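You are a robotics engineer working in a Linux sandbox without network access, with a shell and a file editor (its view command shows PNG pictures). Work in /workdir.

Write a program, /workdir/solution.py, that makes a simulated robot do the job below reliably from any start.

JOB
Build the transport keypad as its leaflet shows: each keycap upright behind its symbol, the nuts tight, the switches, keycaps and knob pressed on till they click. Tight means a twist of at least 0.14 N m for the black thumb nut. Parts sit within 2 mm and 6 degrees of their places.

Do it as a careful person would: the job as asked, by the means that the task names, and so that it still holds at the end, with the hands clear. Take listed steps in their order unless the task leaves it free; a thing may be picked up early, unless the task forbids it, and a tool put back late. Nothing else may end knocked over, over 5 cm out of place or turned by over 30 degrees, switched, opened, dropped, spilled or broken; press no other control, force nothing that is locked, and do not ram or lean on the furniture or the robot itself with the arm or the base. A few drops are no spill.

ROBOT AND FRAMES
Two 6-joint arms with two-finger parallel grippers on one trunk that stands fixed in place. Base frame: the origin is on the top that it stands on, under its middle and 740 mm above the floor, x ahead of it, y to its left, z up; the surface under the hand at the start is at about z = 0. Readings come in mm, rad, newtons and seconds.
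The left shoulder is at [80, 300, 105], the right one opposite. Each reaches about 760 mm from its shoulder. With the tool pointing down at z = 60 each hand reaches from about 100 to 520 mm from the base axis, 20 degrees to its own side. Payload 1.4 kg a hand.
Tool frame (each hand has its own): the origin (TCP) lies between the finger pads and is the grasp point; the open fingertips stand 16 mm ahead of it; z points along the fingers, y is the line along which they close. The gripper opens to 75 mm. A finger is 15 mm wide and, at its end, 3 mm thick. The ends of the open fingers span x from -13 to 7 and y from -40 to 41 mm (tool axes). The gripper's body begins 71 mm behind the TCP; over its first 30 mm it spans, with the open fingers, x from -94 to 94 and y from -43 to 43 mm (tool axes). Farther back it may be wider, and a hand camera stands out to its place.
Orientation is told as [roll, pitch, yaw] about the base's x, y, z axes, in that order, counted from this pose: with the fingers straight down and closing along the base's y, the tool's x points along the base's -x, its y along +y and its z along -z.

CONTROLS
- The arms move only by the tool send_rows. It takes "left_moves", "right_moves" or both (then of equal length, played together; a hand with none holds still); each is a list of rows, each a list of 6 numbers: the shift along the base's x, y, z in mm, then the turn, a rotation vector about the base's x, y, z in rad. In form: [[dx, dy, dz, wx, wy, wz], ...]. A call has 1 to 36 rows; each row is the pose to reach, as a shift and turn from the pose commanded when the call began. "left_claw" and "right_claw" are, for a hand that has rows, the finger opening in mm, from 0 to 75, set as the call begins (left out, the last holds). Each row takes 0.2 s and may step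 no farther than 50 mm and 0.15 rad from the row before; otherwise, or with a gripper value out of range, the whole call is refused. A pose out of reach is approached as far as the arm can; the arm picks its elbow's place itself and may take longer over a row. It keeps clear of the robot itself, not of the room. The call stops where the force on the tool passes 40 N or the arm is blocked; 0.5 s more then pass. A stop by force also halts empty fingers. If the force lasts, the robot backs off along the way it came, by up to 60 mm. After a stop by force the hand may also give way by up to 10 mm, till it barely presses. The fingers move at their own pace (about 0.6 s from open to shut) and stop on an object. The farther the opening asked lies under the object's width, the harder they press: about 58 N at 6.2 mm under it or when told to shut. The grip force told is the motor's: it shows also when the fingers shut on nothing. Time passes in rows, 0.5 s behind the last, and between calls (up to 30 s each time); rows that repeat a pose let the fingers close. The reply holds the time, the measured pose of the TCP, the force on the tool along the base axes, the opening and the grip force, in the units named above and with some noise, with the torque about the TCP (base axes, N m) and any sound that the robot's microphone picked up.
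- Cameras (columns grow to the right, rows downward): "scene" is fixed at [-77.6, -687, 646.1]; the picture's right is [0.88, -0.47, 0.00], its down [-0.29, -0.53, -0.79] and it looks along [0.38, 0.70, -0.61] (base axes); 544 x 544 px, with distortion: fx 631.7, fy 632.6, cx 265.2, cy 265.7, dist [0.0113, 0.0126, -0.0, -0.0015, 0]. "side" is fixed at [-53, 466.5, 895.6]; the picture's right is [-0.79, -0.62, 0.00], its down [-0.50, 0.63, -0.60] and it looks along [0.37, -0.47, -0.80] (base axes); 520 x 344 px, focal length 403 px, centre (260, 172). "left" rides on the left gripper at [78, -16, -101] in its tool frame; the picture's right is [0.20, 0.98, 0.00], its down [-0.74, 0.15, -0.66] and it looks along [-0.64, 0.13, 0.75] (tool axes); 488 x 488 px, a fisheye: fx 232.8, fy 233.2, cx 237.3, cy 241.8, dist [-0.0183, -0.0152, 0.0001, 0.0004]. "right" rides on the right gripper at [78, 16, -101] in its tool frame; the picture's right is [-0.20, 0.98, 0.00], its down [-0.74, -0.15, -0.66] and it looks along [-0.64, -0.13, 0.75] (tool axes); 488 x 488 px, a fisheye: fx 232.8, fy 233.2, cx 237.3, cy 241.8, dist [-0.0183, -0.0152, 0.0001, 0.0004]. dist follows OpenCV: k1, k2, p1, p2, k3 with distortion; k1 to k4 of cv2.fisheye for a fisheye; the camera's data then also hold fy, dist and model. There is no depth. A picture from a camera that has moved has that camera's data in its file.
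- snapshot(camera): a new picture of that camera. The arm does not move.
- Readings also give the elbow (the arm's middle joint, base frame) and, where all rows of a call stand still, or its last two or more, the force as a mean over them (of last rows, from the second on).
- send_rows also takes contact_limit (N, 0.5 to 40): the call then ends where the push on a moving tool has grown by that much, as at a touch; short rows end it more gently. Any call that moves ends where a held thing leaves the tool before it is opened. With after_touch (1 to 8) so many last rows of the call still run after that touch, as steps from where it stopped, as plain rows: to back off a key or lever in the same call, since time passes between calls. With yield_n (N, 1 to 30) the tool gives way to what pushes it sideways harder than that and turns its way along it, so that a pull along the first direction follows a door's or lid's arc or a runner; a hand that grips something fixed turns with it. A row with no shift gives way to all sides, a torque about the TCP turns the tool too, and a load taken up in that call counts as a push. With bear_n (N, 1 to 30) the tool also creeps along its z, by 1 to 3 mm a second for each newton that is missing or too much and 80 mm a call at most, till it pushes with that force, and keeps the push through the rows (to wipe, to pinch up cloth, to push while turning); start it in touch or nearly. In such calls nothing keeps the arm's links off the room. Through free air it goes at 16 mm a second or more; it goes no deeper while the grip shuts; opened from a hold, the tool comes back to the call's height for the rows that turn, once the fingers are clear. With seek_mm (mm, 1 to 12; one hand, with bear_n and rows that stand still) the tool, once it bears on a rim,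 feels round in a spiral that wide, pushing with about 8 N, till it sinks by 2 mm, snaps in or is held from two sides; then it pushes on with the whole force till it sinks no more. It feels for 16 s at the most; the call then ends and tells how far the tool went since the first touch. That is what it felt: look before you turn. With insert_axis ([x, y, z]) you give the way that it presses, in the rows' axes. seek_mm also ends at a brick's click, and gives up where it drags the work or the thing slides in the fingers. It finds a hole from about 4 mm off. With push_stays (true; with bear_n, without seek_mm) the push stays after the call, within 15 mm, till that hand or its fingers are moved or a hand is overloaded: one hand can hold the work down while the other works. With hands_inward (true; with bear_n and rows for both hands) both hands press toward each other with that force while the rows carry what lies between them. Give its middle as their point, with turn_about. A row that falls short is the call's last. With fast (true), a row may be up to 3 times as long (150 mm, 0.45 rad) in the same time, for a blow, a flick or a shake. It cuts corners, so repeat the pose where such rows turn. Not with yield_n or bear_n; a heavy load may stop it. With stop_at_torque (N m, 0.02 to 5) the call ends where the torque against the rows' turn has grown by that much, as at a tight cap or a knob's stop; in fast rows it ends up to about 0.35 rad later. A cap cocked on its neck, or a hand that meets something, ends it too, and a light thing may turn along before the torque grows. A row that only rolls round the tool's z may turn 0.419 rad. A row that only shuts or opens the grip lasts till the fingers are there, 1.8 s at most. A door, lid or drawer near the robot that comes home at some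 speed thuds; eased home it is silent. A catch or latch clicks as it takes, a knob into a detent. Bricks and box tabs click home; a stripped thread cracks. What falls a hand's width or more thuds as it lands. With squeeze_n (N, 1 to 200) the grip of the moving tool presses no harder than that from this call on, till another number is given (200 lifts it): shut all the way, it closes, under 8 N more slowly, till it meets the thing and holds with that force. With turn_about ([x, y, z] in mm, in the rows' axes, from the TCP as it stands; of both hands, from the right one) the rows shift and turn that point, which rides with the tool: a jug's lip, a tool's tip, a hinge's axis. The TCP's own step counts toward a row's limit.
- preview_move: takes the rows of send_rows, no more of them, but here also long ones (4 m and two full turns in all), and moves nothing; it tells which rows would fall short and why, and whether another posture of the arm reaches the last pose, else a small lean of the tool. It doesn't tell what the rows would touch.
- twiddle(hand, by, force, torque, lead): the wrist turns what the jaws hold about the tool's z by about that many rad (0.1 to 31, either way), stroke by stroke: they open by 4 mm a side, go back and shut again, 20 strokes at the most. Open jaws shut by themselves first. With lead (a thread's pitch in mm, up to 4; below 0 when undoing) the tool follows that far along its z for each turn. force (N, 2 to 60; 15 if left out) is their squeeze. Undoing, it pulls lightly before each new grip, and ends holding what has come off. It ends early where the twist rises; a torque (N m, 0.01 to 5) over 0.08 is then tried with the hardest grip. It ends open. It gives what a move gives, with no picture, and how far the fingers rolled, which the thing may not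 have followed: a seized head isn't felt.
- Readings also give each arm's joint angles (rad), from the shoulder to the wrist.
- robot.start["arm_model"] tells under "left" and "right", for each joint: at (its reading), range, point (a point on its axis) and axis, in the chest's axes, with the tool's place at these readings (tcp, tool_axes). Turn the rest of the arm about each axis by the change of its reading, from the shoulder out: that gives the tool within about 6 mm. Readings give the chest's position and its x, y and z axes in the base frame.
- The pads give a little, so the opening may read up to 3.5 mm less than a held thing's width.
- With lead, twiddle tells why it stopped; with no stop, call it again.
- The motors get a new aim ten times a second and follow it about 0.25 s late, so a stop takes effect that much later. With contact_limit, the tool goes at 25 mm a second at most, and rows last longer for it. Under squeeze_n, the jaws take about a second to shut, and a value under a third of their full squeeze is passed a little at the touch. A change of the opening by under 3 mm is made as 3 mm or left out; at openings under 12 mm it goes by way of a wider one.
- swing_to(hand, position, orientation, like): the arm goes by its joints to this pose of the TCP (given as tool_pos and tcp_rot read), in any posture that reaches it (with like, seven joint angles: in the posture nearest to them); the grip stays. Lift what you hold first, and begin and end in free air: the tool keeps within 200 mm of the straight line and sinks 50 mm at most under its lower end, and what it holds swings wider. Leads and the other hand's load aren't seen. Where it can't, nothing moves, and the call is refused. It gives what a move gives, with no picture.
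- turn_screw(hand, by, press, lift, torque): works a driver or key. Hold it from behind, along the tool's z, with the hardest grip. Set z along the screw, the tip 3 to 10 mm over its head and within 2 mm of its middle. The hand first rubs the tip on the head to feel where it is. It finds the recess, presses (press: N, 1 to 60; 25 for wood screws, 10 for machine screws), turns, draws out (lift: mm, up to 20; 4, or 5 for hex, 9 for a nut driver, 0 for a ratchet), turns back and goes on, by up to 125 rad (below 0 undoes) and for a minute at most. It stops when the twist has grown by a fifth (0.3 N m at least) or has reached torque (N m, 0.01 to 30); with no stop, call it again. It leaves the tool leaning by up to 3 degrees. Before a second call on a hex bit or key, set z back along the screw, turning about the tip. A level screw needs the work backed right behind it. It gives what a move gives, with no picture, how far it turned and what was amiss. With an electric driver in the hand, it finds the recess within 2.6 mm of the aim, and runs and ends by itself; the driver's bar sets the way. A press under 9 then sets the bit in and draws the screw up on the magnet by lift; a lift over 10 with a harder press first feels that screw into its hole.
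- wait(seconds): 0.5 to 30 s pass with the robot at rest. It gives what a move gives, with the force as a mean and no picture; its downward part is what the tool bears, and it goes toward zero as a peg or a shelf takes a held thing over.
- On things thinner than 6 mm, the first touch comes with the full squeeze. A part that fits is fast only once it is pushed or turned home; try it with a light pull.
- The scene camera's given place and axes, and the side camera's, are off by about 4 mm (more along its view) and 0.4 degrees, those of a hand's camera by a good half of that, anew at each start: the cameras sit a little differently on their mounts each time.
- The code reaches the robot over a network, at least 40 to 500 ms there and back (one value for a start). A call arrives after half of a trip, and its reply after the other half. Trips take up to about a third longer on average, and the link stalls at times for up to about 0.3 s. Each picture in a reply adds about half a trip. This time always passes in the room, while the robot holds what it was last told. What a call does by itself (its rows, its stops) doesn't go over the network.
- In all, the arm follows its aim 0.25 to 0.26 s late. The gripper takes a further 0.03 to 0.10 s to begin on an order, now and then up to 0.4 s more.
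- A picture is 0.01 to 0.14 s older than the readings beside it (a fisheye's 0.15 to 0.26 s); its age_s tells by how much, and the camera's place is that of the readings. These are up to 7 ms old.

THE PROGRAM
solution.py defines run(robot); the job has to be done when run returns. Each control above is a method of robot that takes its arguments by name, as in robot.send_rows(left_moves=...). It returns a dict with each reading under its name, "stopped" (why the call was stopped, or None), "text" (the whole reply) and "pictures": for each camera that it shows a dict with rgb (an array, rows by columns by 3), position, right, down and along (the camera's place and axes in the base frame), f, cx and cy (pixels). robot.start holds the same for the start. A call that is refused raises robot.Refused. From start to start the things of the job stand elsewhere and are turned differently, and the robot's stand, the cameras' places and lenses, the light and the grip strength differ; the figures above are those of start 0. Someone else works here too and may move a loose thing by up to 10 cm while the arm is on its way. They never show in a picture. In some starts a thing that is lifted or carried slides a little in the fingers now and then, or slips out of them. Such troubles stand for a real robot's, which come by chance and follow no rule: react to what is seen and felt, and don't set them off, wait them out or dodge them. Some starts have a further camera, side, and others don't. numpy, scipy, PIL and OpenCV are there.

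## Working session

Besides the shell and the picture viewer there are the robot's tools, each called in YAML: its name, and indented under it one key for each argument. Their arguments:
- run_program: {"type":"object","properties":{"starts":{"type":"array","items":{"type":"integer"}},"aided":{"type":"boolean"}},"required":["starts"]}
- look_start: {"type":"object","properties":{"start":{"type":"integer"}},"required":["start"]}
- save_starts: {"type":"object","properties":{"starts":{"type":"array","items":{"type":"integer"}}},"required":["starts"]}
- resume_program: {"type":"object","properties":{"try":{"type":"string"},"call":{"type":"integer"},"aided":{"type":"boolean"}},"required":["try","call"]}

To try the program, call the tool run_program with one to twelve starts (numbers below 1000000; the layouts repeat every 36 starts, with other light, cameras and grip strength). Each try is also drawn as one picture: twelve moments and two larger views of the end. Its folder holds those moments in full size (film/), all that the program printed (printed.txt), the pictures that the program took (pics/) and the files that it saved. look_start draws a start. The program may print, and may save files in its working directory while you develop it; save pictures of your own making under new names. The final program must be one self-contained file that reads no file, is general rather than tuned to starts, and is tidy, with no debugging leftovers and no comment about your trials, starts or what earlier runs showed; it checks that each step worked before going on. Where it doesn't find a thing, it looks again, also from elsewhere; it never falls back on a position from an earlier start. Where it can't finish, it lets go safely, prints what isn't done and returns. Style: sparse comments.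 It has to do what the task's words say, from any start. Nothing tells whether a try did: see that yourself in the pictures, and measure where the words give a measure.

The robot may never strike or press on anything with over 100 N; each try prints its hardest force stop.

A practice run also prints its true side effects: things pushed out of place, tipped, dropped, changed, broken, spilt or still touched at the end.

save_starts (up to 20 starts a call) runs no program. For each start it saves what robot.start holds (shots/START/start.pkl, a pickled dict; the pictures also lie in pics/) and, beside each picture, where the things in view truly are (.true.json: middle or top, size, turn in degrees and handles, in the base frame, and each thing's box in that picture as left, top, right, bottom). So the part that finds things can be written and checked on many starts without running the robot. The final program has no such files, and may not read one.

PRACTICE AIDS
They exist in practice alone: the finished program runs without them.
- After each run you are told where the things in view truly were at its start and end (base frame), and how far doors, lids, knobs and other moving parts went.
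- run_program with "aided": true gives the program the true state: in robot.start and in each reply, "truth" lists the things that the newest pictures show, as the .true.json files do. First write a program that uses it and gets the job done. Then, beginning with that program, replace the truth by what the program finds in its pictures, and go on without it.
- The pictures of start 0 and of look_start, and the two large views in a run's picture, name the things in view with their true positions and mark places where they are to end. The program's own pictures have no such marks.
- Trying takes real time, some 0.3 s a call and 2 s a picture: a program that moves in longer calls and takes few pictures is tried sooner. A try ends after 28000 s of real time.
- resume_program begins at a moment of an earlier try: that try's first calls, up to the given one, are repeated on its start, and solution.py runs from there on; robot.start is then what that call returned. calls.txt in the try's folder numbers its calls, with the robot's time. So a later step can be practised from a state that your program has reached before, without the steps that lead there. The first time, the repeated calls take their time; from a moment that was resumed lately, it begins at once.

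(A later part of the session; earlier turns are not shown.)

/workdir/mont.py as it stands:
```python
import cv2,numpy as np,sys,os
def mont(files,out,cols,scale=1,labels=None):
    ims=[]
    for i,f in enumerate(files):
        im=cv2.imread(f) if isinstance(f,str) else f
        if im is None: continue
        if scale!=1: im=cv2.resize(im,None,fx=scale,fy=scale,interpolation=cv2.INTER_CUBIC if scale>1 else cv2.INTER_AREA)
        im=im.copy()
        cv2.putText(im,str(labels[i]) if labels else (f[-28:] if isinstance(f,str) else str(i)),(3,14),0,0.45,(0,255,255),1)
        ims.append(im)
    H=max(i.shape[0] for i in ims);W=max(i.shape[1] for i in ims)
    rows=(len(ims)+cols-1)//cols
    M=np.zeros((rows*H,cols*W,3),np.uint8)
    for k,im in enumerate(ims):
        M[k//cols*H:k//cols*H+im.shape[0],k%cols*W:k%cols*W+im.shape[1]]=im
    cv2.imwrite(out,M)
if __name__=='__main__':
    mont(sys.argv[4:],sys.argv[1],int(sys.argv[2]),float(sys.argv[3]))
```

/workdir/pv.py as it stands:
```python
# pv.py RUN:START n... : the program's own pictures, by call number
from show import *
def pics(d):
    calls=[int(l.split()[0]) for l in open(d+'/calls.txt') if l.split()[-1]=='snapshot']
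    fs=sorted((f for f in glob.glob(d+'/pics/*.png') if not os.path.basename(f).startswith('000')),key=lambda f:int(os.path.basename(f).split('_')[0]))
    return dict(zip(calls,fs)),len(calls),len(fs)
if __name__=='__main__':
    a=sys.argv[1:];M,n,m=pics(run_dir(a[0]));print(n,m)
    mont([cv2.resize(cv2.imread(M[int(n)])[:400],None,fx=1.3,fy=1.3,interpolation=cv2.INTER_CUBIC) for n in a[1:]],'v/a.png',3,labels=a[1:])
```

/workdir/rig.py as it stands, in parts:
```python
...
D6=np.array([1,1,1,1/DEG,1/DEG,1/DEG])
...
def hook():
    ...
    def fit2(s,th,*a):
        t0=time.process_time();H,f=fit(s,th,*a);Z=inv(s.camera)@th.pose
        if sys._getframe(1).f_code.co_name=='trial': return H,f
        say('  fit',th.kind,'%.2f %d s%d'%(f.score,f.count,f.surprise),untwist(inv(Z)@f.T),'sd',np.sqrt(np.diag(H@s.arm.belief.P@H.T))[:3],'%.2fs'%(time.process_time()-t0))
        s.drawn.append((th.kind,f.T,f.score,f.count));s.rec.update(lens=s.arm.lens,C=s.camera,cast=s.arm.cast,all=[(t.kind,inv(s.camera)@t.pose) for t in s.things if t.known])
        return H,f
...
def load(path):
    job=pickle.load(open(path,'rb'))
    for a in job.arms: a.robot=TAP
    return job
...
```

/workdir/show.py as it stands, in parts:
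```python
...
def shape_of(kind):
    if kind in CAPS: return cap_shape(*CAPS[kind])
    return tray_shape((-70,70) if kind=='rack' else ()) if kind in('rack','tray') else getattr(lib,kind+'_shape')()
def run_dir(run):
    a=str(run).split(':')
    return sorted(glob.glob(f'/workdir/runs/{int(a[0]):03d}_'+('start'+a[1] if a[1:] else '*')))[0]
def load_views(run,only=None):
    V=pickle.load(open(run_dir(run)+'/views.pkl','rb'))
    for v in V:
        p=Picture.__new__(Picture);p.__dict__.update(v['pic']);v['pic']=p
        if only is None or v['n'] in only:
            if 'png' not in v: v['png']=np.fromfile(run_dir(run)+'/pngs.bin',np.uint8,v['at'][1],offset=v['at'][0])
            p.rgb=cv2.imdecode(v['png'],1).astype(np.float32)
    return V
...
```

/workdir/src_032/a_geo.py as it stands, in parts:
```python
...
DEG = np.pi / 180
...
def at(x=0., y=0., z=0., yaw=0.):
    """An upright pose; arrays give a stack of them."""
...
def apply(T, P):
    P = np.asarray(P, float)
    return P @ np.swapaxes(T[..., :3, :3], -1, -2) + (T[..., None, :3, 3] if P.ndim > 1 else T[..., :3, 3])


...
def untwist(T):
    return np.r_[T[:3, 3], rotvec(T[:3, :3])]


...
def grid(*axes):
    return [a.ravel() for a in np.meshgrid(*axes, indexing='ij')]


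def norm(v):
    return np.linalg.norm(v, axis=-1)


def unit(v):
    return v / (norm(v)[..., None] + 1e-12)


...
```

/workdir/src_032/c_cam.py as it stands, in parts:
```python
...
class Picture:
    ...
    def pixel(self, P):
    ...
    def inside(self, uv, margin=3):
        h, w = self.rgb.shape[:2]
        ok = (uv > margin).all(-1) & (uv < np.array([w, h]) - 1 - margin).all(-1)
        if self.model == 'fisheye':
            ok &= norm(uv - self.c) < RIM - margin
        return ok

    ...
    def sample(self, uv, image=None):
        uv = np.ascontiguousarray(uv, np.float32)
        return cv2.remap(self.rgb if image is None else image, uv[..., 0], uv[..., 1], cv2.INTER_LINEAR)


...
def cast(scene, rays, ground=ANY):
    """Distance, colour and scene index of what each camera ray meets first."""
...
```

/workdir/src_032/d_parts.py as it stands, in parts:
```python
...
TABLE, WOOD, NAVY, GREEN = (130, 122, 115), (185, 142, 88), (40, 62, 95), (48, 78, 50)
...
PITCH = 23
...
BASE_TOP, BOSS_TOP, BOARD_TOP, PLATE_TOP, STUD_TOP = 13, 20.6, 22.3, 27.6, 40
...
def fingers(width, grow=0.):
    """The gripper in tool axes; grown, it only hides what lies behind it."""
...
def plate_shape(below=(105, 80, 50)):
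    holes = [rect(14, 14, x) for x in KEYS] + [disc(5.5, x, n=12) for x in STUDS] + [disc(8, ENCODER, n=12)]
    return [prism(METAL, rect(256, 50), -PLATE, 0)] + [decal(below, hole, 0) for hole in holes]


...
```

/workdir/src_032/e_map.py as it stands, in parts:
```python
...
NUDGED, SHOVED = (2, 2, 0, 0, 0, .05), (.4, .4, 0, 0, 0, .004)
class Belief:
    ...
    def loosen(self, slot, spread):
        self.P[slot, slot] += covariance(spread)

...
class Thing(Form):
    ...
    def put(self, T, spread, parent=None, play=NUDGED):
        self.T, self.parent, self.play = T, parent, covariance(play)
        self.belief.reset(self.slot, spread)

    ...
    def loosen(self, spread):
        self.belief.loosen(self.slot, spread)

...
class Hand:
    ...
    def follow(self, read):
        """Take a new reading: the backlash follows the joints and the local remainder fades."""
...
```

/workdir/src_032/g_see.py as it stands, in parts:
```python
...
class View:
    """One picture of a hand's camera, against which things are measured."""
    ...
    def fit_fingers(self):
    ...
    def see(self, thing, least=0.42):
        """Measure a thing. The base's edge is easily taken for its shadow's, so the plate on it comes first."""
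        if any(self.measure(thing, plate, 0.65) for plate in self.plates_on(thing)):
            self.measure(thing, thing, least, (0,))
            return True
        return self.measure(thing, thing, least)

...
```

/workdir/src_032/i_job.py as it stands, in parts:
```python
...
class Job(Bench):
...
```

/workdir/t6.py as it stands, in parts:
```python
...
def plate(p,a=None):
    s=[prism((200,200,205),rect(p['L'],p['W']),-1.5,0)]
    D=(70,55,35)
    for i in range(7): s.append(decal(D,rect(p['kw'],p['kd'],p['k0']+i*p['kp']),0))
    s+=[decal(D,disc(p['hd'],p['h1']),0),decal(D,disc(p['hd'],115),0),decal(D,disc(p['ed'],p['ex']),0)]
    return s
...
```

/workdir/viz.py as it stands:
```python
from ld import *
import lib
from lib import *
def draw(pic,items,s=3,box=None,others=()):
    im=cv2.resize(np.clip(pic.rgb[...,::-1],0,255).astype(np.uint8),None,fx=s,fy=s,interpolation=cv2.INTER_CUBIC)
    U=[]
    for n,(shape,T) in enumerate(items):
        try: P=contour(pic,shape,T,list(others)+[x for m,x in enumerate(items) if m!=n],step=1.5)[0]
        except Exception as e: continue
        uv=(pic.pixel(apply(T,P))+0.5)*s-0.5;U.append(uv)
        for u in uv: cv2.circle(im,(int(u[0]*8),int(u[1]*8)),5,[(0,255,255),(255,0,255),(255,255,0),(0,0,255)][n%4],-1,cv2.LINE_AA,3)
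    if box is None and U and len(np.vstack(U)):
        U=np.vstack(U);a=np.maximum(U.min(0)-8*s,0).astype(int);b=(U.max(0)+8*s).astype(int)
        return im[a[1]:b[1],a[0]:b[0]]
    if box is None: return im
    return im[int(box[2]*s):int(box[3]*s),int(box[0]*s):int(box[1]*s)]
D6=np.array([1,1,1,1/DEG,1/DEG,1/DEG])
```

View /workdir/v/a.png

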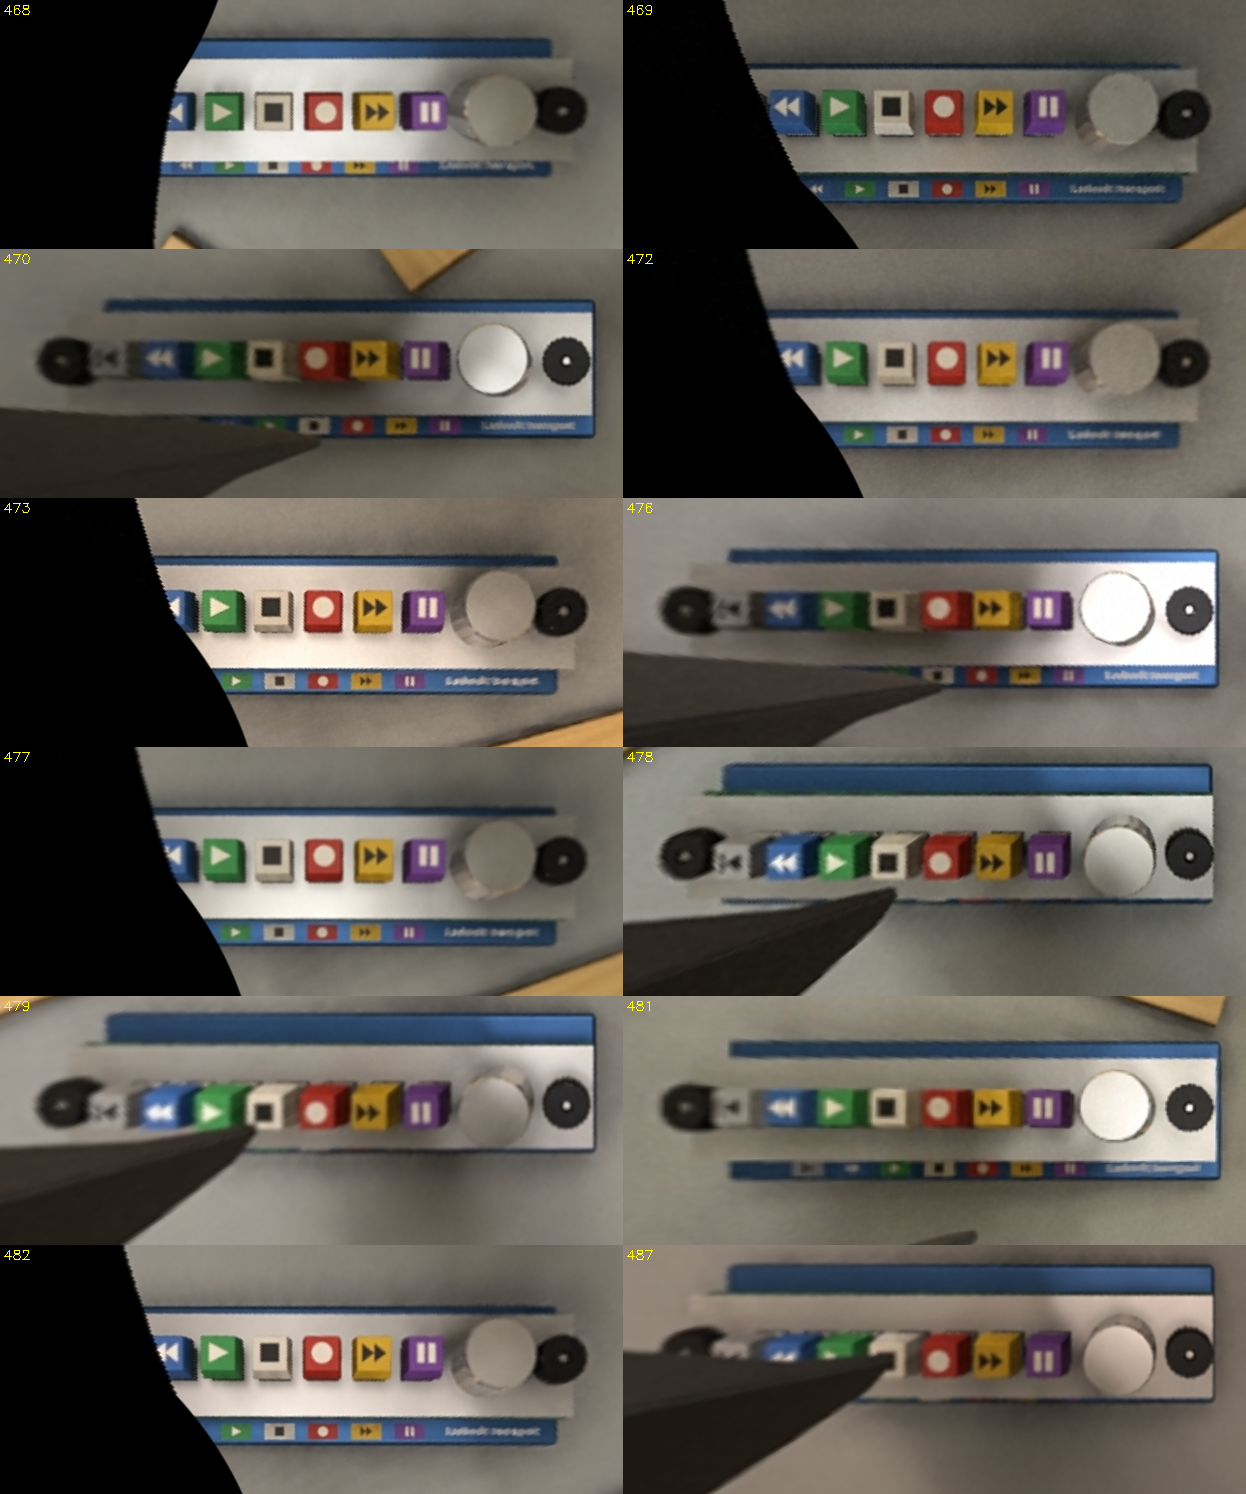

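```bash
cd /workdir && sed -i 's/^from show import \*/import os\nfrom show import */' pv.py && python3 pv.py 32:496 954 982 996 1005 1023 1033 1046 1056 1058
```

```text
201 201
```

View /workdir/v/a.png

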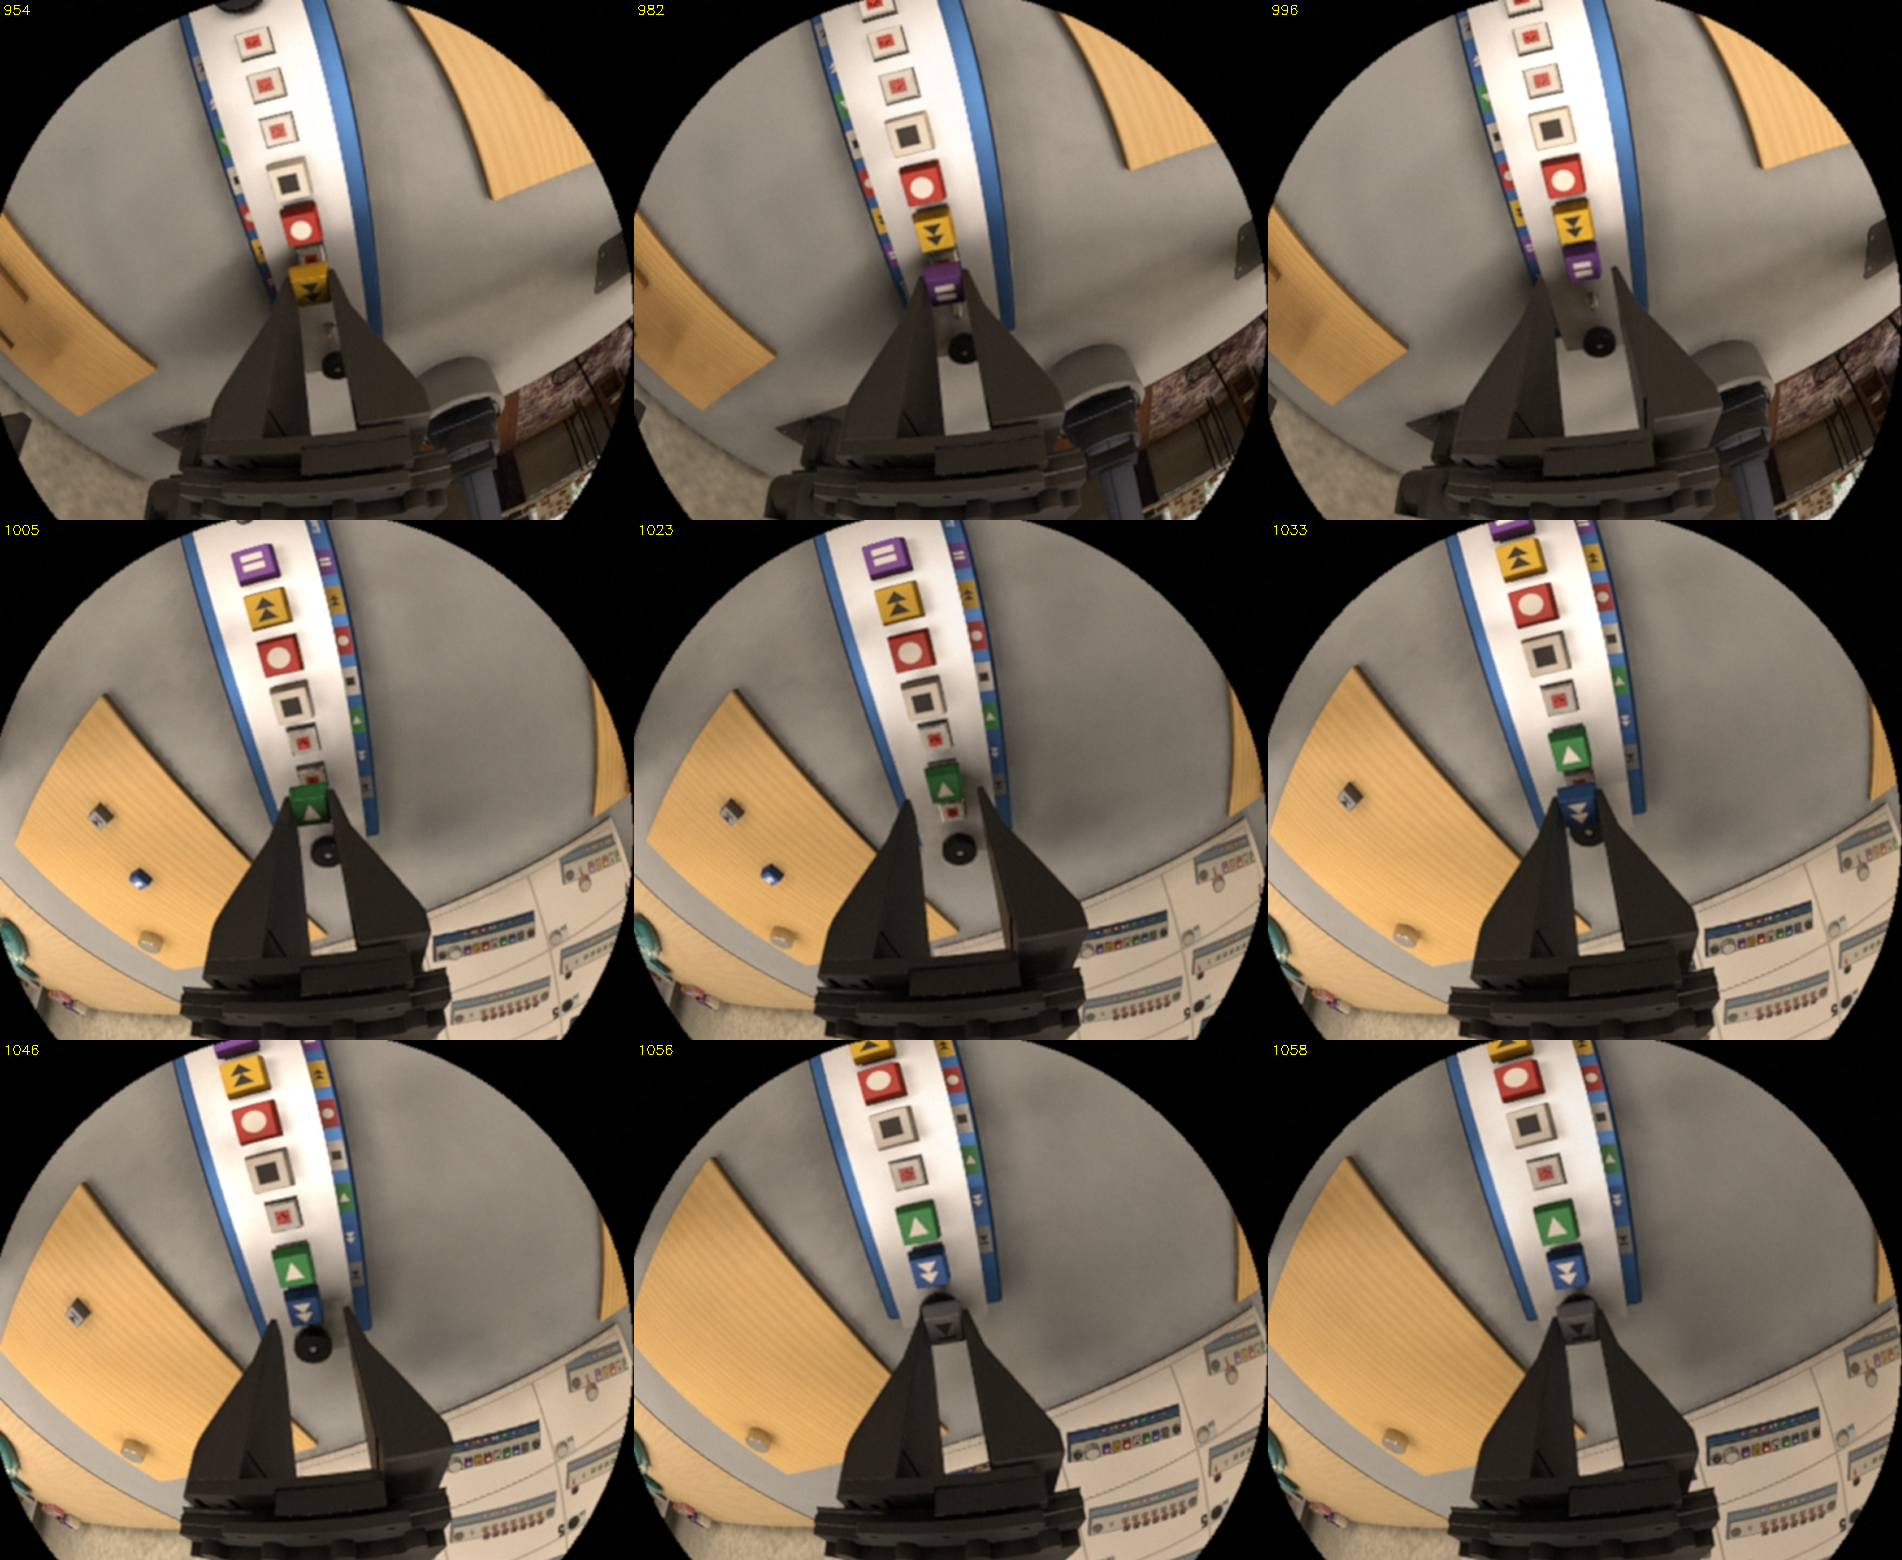

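save_starts:
  starts: [496]

```text
shots/496: start.pkl, pics/000_scene.true.json, pics/000_right.true.json, pics/000_left.true.json, pics/000_side.true.json
```

```bash
cd /workdir && python3 pv.py 32:496 996 998 1000 1005 972 974 && cat ld.py | head -40
```

```text
201 201
import pickle,cv2,numpy as np
from mont import mont
np.set_printoptions(precision=2,suppress=True,linewidth=200)
def snaps(run,name='log.pkl'):
    import glob
    d=glob.glob(f'/workdir/runs/{run:03d}_*')[0]
    L=pickle.load(open(d+'/'+name,'rb'))
    return [dict(e[2]['pictures'][e[1]],hand=e[1],rd=e[3]) for e in L if e[0]=='snap']
def crop(p,x0,x1,y0,y1,s):
    im=p['rgb'] if isinstance(p,dict) else p
    return cv2.resize(im[y0:y1,x0:x1,::-1].copy(),None,fx=s,fy=s,interpolation=cv2.INTER_CUBIC)
```

View /workdir/v/a.png

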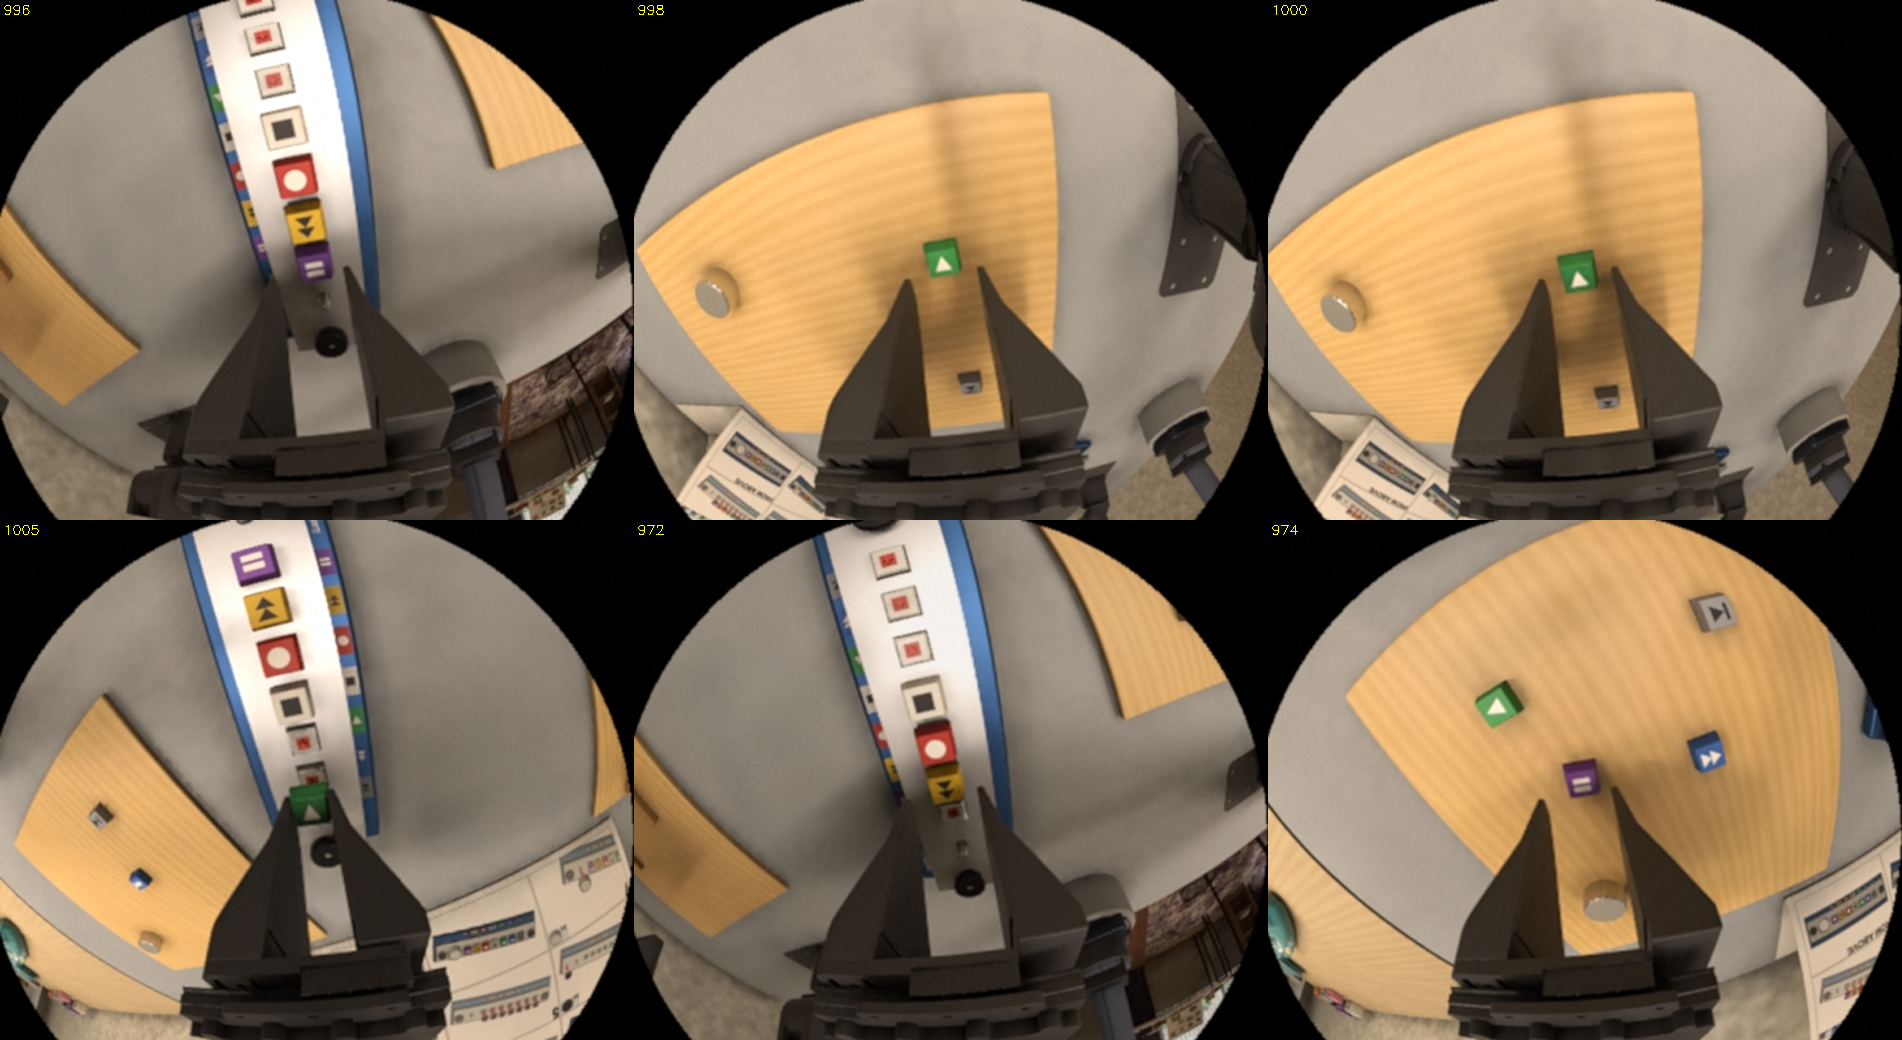

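```bash
cd /workdir && cat > t70.py <<'E'
# replay of the final's pictures of 32:496 round the jump
import rig
from rig import *
from pv import pics,run_dir
import json
class FR: Refused=Exception
r=FR();r.start=pickle.load(open('shots/496/start.pkl','rb'))
job=Job(r);arm=job.arms[1];M=pics(run_dir('32:496'))[0]
lens=inv(arm.read)@Picture(r.start['pictures']['right']).T
def view(n,width):
    d=json.load(open(M[n][:-4]+'.json'));d['rgb']=cv2.imread(M[n])[...,::-1];p=Picture(d)
    arm.follow(p.T@inv(lens));arm.width=width;return View(arm,job.things,p)
View(arm,job.things,Picture(r.start['pictures']['right'])).fit_fingers()
job.base.put(at(251,27.5,0,160*DEG),(2,2,.1,.001,.001,.01))
job.plate.shape=plate_shape((55,52,35))
def seat(p): p.put(p.seat,(.2,.2,.2,.002,.002,.003),p.home)
for p in [job.board,job.plate,*job.nuts,*job.switches,job.caps[3]]: seat(p)
fit=View.fit
def fit2(s,th,*a):
    H,f=fit(s,th,*a);Z=inv(s.camera)@th.pose;print('   ',th.kind,'%.2f %d s%d'%(f.score,f.count,f.surprise),untwist(inv(Z)@f.T)*D6);return H,f
View.fit=fit2
for n,w,k in((914,30.5,3),(944,30.5,4),(972,30.5,5),(996,30.5,6)):
    seat(job.caps[k]);v=view(n,w);job.base.loosen(SHOVED);print(n,v.see(job.base),untwist(job.base.T)*D6);v.see(job.plate);v.see(job.caps[k])
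E
python3 t70.py
```

```text
    plate 0.59 177 s4 [-1.52  2.69  3.47 -2.03 -0.49  1.77]
    plate 0.60 177 s3 [-1.52  2.7   3.47 -2.19 -0.5   1.77]
    plate 0.60 178 s3 [-1.51  2.75  3.45 -2.78 -0.51  1.77]
    base 0.81 192 s1 [-1.52  3.35  3.19  1.03 -0.14  1.55]
914 True [251.26  27.6    0.     0.     0.   160.14]
    plate 0.75 139 s2 [ 0.99 -0.26  0.63 -0.17  0.07  0.21]
    white 0.60 45 s9 [-2.38  0.14  1.86 -0.37 -1.62  0.11]
    plate 0.75 196 s5 [ 1.39 -0.47  1.25 -0.47 -0.04  0.07]
    base 0.92 224 s6 [-1.27  0.7  -1.03  0.69  0.04 -0.17]
944 True [250.73  27.38   0.     0.     0.01 160.22]
    plate 0.77 170 s4 [ 1.07 -0.47  0.82 -0.02  0.01  0.06]
    red 0.72 58 s17 [-2.93 -0.03  2.55 -0.67 -2.61  0.04]
    plate 0.79 181 s9 [-1.35 -0.44  2.08 -0.24 -0.05  0.04]
    base 0.92 230 s0 [ 0.24  0.46 -0.14  0.28 -0.19 -0.09]
972 True [251.16  27.56   0.     0.01   0.   160.22]
    plate 0.81 143 s1 [-0.18 -0.34  0.52 -0.09  0.04  0.08]
    yellow 0.61 53 s3 [-2.38  0.19  3.53  0.52 -1.08 -0.46]
    plate 0.84 172 s1388 [-21.27  -0.12  -0.39  -0.05  -0.25   0.01]
    plate 0.84 172 s107 [-21.27  -0.12  -0.39  -0.04  -0.25   0.01]
    plate 0.84 171 s8 [-21.26  -0.12  -0.39  -0.04  -0.25   0.01]
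    base 0.89 214 s14 [-1.39  0.44 -0.66  0.32  0.11 -0.1 ]
996 True [271.6   20.57  -0.     0.01   0.01 160.28]
    plate 0.85 137 s2 [ 0.13 -0.28  0.57 -0.04 -0.07  0.05]
    purple 0.22 24 s97 [-10.23   0.52  19.23   0.92  -5.16   0.07]
    purple 0.48 41 s6 [-4.6  -0.16 -0.66  0.21 -0.28  1.83]
```

```bash
cd /workdir && grep -n "shifts\|plates_on" src/*.py && cat > t71.py <<'E'
# margins of the colour test for the pitch, over stored views
from rig import *
from show import *
import sys
def discord(pic,cast_,Z,riders,others,ks):
    x,y=grid(np.arange(-170,171,3.5),np.arange(-38,39,3.5))
    rays=unit(apply(Z,np.c_[x,y,0*x+BOARD_TOP]));rays=rays[pic.inside(pic.pixel(rays))]
    if len(rays)<10: return np.zeros(len(ks))
    meant=np.array([cast([(s,Z@at(k*PITCH)@T) for s,T in riders]+others,rays,TABLE)[1] for k in ks])
    ok=~(meant[...,0]<0).any(0)
    if ok.sum()<10: return np.zeros(len(ks))
    seen=pic.sample(pic.pixel(rays[ok])[None])[0];meant=np.nan_to_num(meant[:,ok],nan=125)
    light=np.log((seen+20)/(meant+20))-cast_;grey=light.mean(-1)
    hue=norm(light-grey[...,None]);grey=abs(grey-np.median(grey))
    return np.array([np.minimum(hue,.5).sum(1),np.clip(grey-.3,0,1).sum(1)])
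if __name__=='__main__':
  SH={};out=[];ks=np.arange(-3,4)
  for d in sum((sorted(glob.glob(f'runs/{r}_start*')) for r in sys.argv[1].split(',')),[]):
    run=d[5:8]+':'+d.split('start')[1];V=load_views(run,[]);ns=[v['n'] for v in V if any(x[0]=='base' and x[2]>.42 for x in v['drawn'])][::2]
    for v in load_views(run,ns):
        if v['n'] not in ns: continue
        A=v['all'];B=[T for k,T in A if k=='base']
        if not B: continue
        B=B[0];riders=[];others=[(fingers(v['width'],1.2),inv(v['lens']))]
        for k,T in A:
            sh=SH.get(k) or SH.setdefault(k,shape_of(k));L=inv(B)@T
            if k=='base' or abs(L[0,3])<125 and abs(L[1,3])<4 and 15<L[2,3]<38: riders.append((sh,L))
            else: others.append((sh,T))
        t0=time.time();c=discord(v['pic'],v['cast'],B,riders,others,ks)
        if c.ndim>1: out.append((run,v['n'],len(riders),c,time.time()-t0))
  pickle.dump(out,open(f'/tmp/disc_{sys.argv[1]}.pkl','wb'))
E
(python3 t71.py 031 & python3 t71.py 025; wait); python3 - <<'E'
import pickle,numpy as np
O=pickle.load(open('/tmp/disc_031.pkl','rb'))+pickle.load(open('/tmp/disc_025.pkl','rb'))
print(len(O),np.mean([o[4] for o in O]))
for w in(0,.15,.3,.6,1):
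    m=np.array([np.delete(o[3][0]+w*o[3][1],3).min()-(o[3][0]+w*o[3][1])[3] for o in O]);print(w,np.percentile(m,[0,.2,1,2,5,20,50]).round(1))
    if w==.3: print([(O[i][:3],m[i].round(1)) for i in np.argsort(m)[:25]])
E
```

```text
src/g_see.py:85:    def fit(self, thing, shifts=()):
src/g_see.py:86:        """The best fit of a thing near its expected place, or a clearly better one at shifts along its length."""
src/g_see.py:99:        for rival in [Fit(self.pic, shape, Z, loose, others, TABLE, (3, 2, 2), fit.T @ at(x)) for x in shifts]:
src/g_see.py:106:    def plates_on(self, thing):
src/g_see.py:111:        if any(self.measure(thing, plate, 0.65) for plate in self.plates_on(thing)):
src/g_see.py:145:        fit.count += sum(self.fit(plate)[1].count for plate in self.plates_on(thing))
src/i_job.py:303:        shifts = np.stack(np.meshgrid(steps, steps), -1).reshape(-1, 2)
src/i_job.py:304:        odds, pushes, arm.clicked = (1 + ((shifts / (0.9, 0.6)) ** 2).sum(1)) ** -1.5, 0, False
src/i_job.py:309:            target = at(*axes @ shifts[odds.argmax()]) @ goal
src/i_job.py:312:            note('lowered', part.kind, height, tried, shifts[odds.argmax()], arm.clicked)
src/i_job.py:317:            odds *= 1 - 0.8 * np.exp(-(norm(shifts - tried) / 0.8) ** 4)
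850 0.08400439963621252
0 [-205.  -158.7  -69.8  -21.5   -3.3    7.9   32.2]
0.15 [-220.8 -180.8  -77.4  -21.8    5.7   17.4   44.1]
0.3 [-236.6 -203.   -87.2  -25.9    7.1   25.    54.7]
[(('025:393', 40, 1), np.float64(-236.6)), (('031:477', 2, 1), np.float64(-228.2)), (('031:482', 2, 1), np.float64(-192.2)), (('031:468', 4, 1), np.float64(-188.4)), (('031:479', 2, 1), np.float64(-160.6)), (('031:481', 4, 1), np.float64(-114.9)), (('031:469', 4, 1), np.float64(-104.0)), (('031:478', 4, 1), np.float64(-94.2)), (('031:472', 2, 1), np.float64(-88.9)), (('025:393', 167, 3), np.float64(-85.4)), (('031:473', 2, 1), np.float64(-77.0)), (('025:393', 181, 4), np.float64(-71.2)), (('025:366', 4, 1), np.float64(-42.9)), (('025:376', 849, 8), np.float64(-35.9)), (('025:376', 819, 8), np.float64(-35.8)), (('031:476', 4, 1), np.float64(-28.4)), (('025:384', 134, 3), np.float64(-27.5)), (('025:376', 706, 7), np.float64(-25.9)), (('025:376', 623, 5), np.float64(-22.1)), (('025:393', 344, 4), np.float64(-21.8)), (('025:376', 677, 6), np.float64(-21.6)), (('025:376', 764, 8), np.float64(-21.2)), (('025:384', 153, 4), np.float64(-17.4)), (('025:376', 637, 6), np.float64(-13.9)), (('025:393', 207, 4), np.float64(-9.7))]
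0.6 [-273.  -246.1 -103.4  -32.     8.9   43.8   75.7]
1 [-332.9 -300.2 -124.   -37.9    9.6   66.3  101.5]
```

```bash
cd /workdir && python3 - <<'E'
import pickle,numpy as np
np.set_printoptions(precision=0,suppress=True,linewidth=200)
O=pickle.load(open('/tmp/disc_031.pkl','rb'))+pickle.load(open('/tmp/disc_025.pkl','rb'))
w=.6
m=np.array([np.delete(o[3][0]+w*o[3][1],3).min()-(o[3][0]+w*o[3][1])[3] for o in O])
for i in np.argsort(m)[:60]: print(O[i][:3],O[i][3][0]+w*O[i][3][1])
E
python3 show.py -s 31:477 2 4 6 && cp v/a.png v/b1.png && python3 show.py -s 25:376 623 706 849 && cp v/a.png v/b2.png && python3 show.py -s 25:393 40 167 344 && python3 -c "
import cv2,numpy as np
cv2.imwrite('v/a.png',np.vstack([cv2.imread('v/'+n+'.png') for n in('b1','b2','a')]))"
```

```text
('031:477', 2, 1) [697. 629. 552. 480. 207. 477. 518.]
('025:393', 40, 1) [758. 671. 578. 459. 191. 421. 471.]
('031:482', 2, 1) [742. 691. 589. 543. 306. 503. 566.]
('031:468', 4, 1) [498. 470. 282. 511. 597. 716. 773.]
('031:479', 2, 1) [441. 433. 283. 470. 557. 606. 735.]
('031:481', 4, 1) [492. 446. 386. 339. 197. 374. 401.]
('031:469', 4, 1) [380. 320. 296. 295. 182. 309. 349.]
('031:472', 2, 1) [338. 329. 199. 310. 308. 352. 405.]
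('031:478', 4, 1) [436. 389. 293. 397. 441. 469. 519.]
('025:393', 167, 3) [202. 204. 139. 242. 243. 252. 281.]
('031:473', 2, 1) [368. 319. 282. 261. 164. 288. 310.]
('025:393', 181, 4) [226. 235. 167. 239. 261. 269. 287.]
('025:366', 4, 1) [414. 454. 273. 328. 394. 340. 440.]
('025:376', 819, 8) [157. 152.  89. 144. 156. 160. 192.]
('025:376', 849, 8) [155. 155.  94. 148. 159. 162. 192.]
('025:376', 764, 8) [287. 274. 209. 245. 263. 266. 272.]
('025:376', 706, 7) [233. 227. 179. 214. 234. 238. 245.]
('031:476', 4, 1) [365. 280. 341. 269. 237. 277. 282.]
('025:384', 134, 3) [126. 115. 102. 134. 158. 177. 177.]
('025:376', 677, 6) [217. 207. 177. 205. 212. 217. 232.]
('025:393', 344, 4) [204. 180. 171. 198. 227. 248. 255.]
('025:376', 623, 5) [201. 199. 160. 186. 186. 195. 215.]
('025:376', 637, 6) [230. 222. 178. 200. 213. 222. 231.]
('025:384', 153, 4) [140. 132. 118. 130. 170. 184. 178.]
('025:393', 207, 4) [234. 244. 195. 201. 217. 213. 220.]
('025:375', 112, 2) [335. 331. 324. 322. 320. 320. 320.]
('025:393', 256, 4) [242. 252. 204. 205. 216. 217. 226.]
('025:393', 307, 4) [246. 254. 205. 206. 217. 221. 229.]
('031:479', 126, 2) [263. 260. 254. 248. 247. 247. 247.]
('025:387', 90, 1) [251. 251. 251. 251. 251. 253. 258.]
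('025:372', 113, 2) [257. 248. 236. 230. 231. 231. 231.]
('025:363', 77, 1) [185. 183. 180. 177. 178. 178. 178.]
('025:376', 131, 2) [321. 319. 316. 314. 315. 315. 315.]
('031:487', 115, 2) [241. 236. 231. 227. 228. 229. 229.]
('025:381', 109, 2) [265. 263. 267. 257. 276. 289. 291.]
('031:478', 82, 1) [288. 287. 280. 275. 341. 423. 421.]
('025:367', 110, 2) [298. 296. 302. 289. 311. 317. 321.]
('025:393', 141, 2) [336. 336. 337. 328. 345. 351. 356.]
('031:476', 109, 2) [265. 265. 267. 257. 275. 283. 291.]
('025:381', 133, 3) [179. 149. 138. 130. 155. 180. 182.]
('031:482', 108, 2) [277. 274. 282. 266. 292. 302. 307.]
('031:481', 116, 2) [238. 238. 239. 230. 247. 253. 261.]
('031:469', 108, 2) [197. 197. 199. 188. 203. 207. 215.]
('031:468', 86, 1) [457. 444. 431. 422. 464. 476. 474.]
('031:472', 149, 3) [139. 128. 122. 112. 140. 158. 161.]
('025:378', 104, 2) [286. 283. 288. 273. 294. 299. 301.]
('031:472', 185, 3) [153. 142. 135. 125. 156. 178. 181.]
('031:479', 309, 4) [169. 144. 132. 122. 150. 173. 183.]
('025:378', 132, 3) [147. 135. 129. 118. 156. 174. 178.]
('031:472', 117, 2) [261. 258. 265. 247. 270. 278. 282.]
('031:481', 103, 2) [309. 301. 311. 289. 398. 498. 518.]
('025:387', 301, 4) [171. 152. 139. 126. 144. 166. 167.]
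('031:470', 129, 3) [237. 237. 248. 223. 288. 342. 377.]
('025:377', 76, 1) [213. 211. 213. 183. 198. 203. 209.]
('025:366', 111, 2) [294. 292. 297. 277. 305. 312. 319.]
('031:468', 111, 2) [295. 288. 292. 264. 299. 289. 280.]
('031:481', 140, 3) [227. 216. 190. 167. 185. 201. 214.]
('031:473', 81, 1) [263. 262. 263. 240. 261. 258. 259.]
('031:478', 662, 11) [233. 220. 209. 163. 183. 200. 204.]
('031:470', 90, 1) [378. 375. 351. 284. 305. 316. 327.]
```

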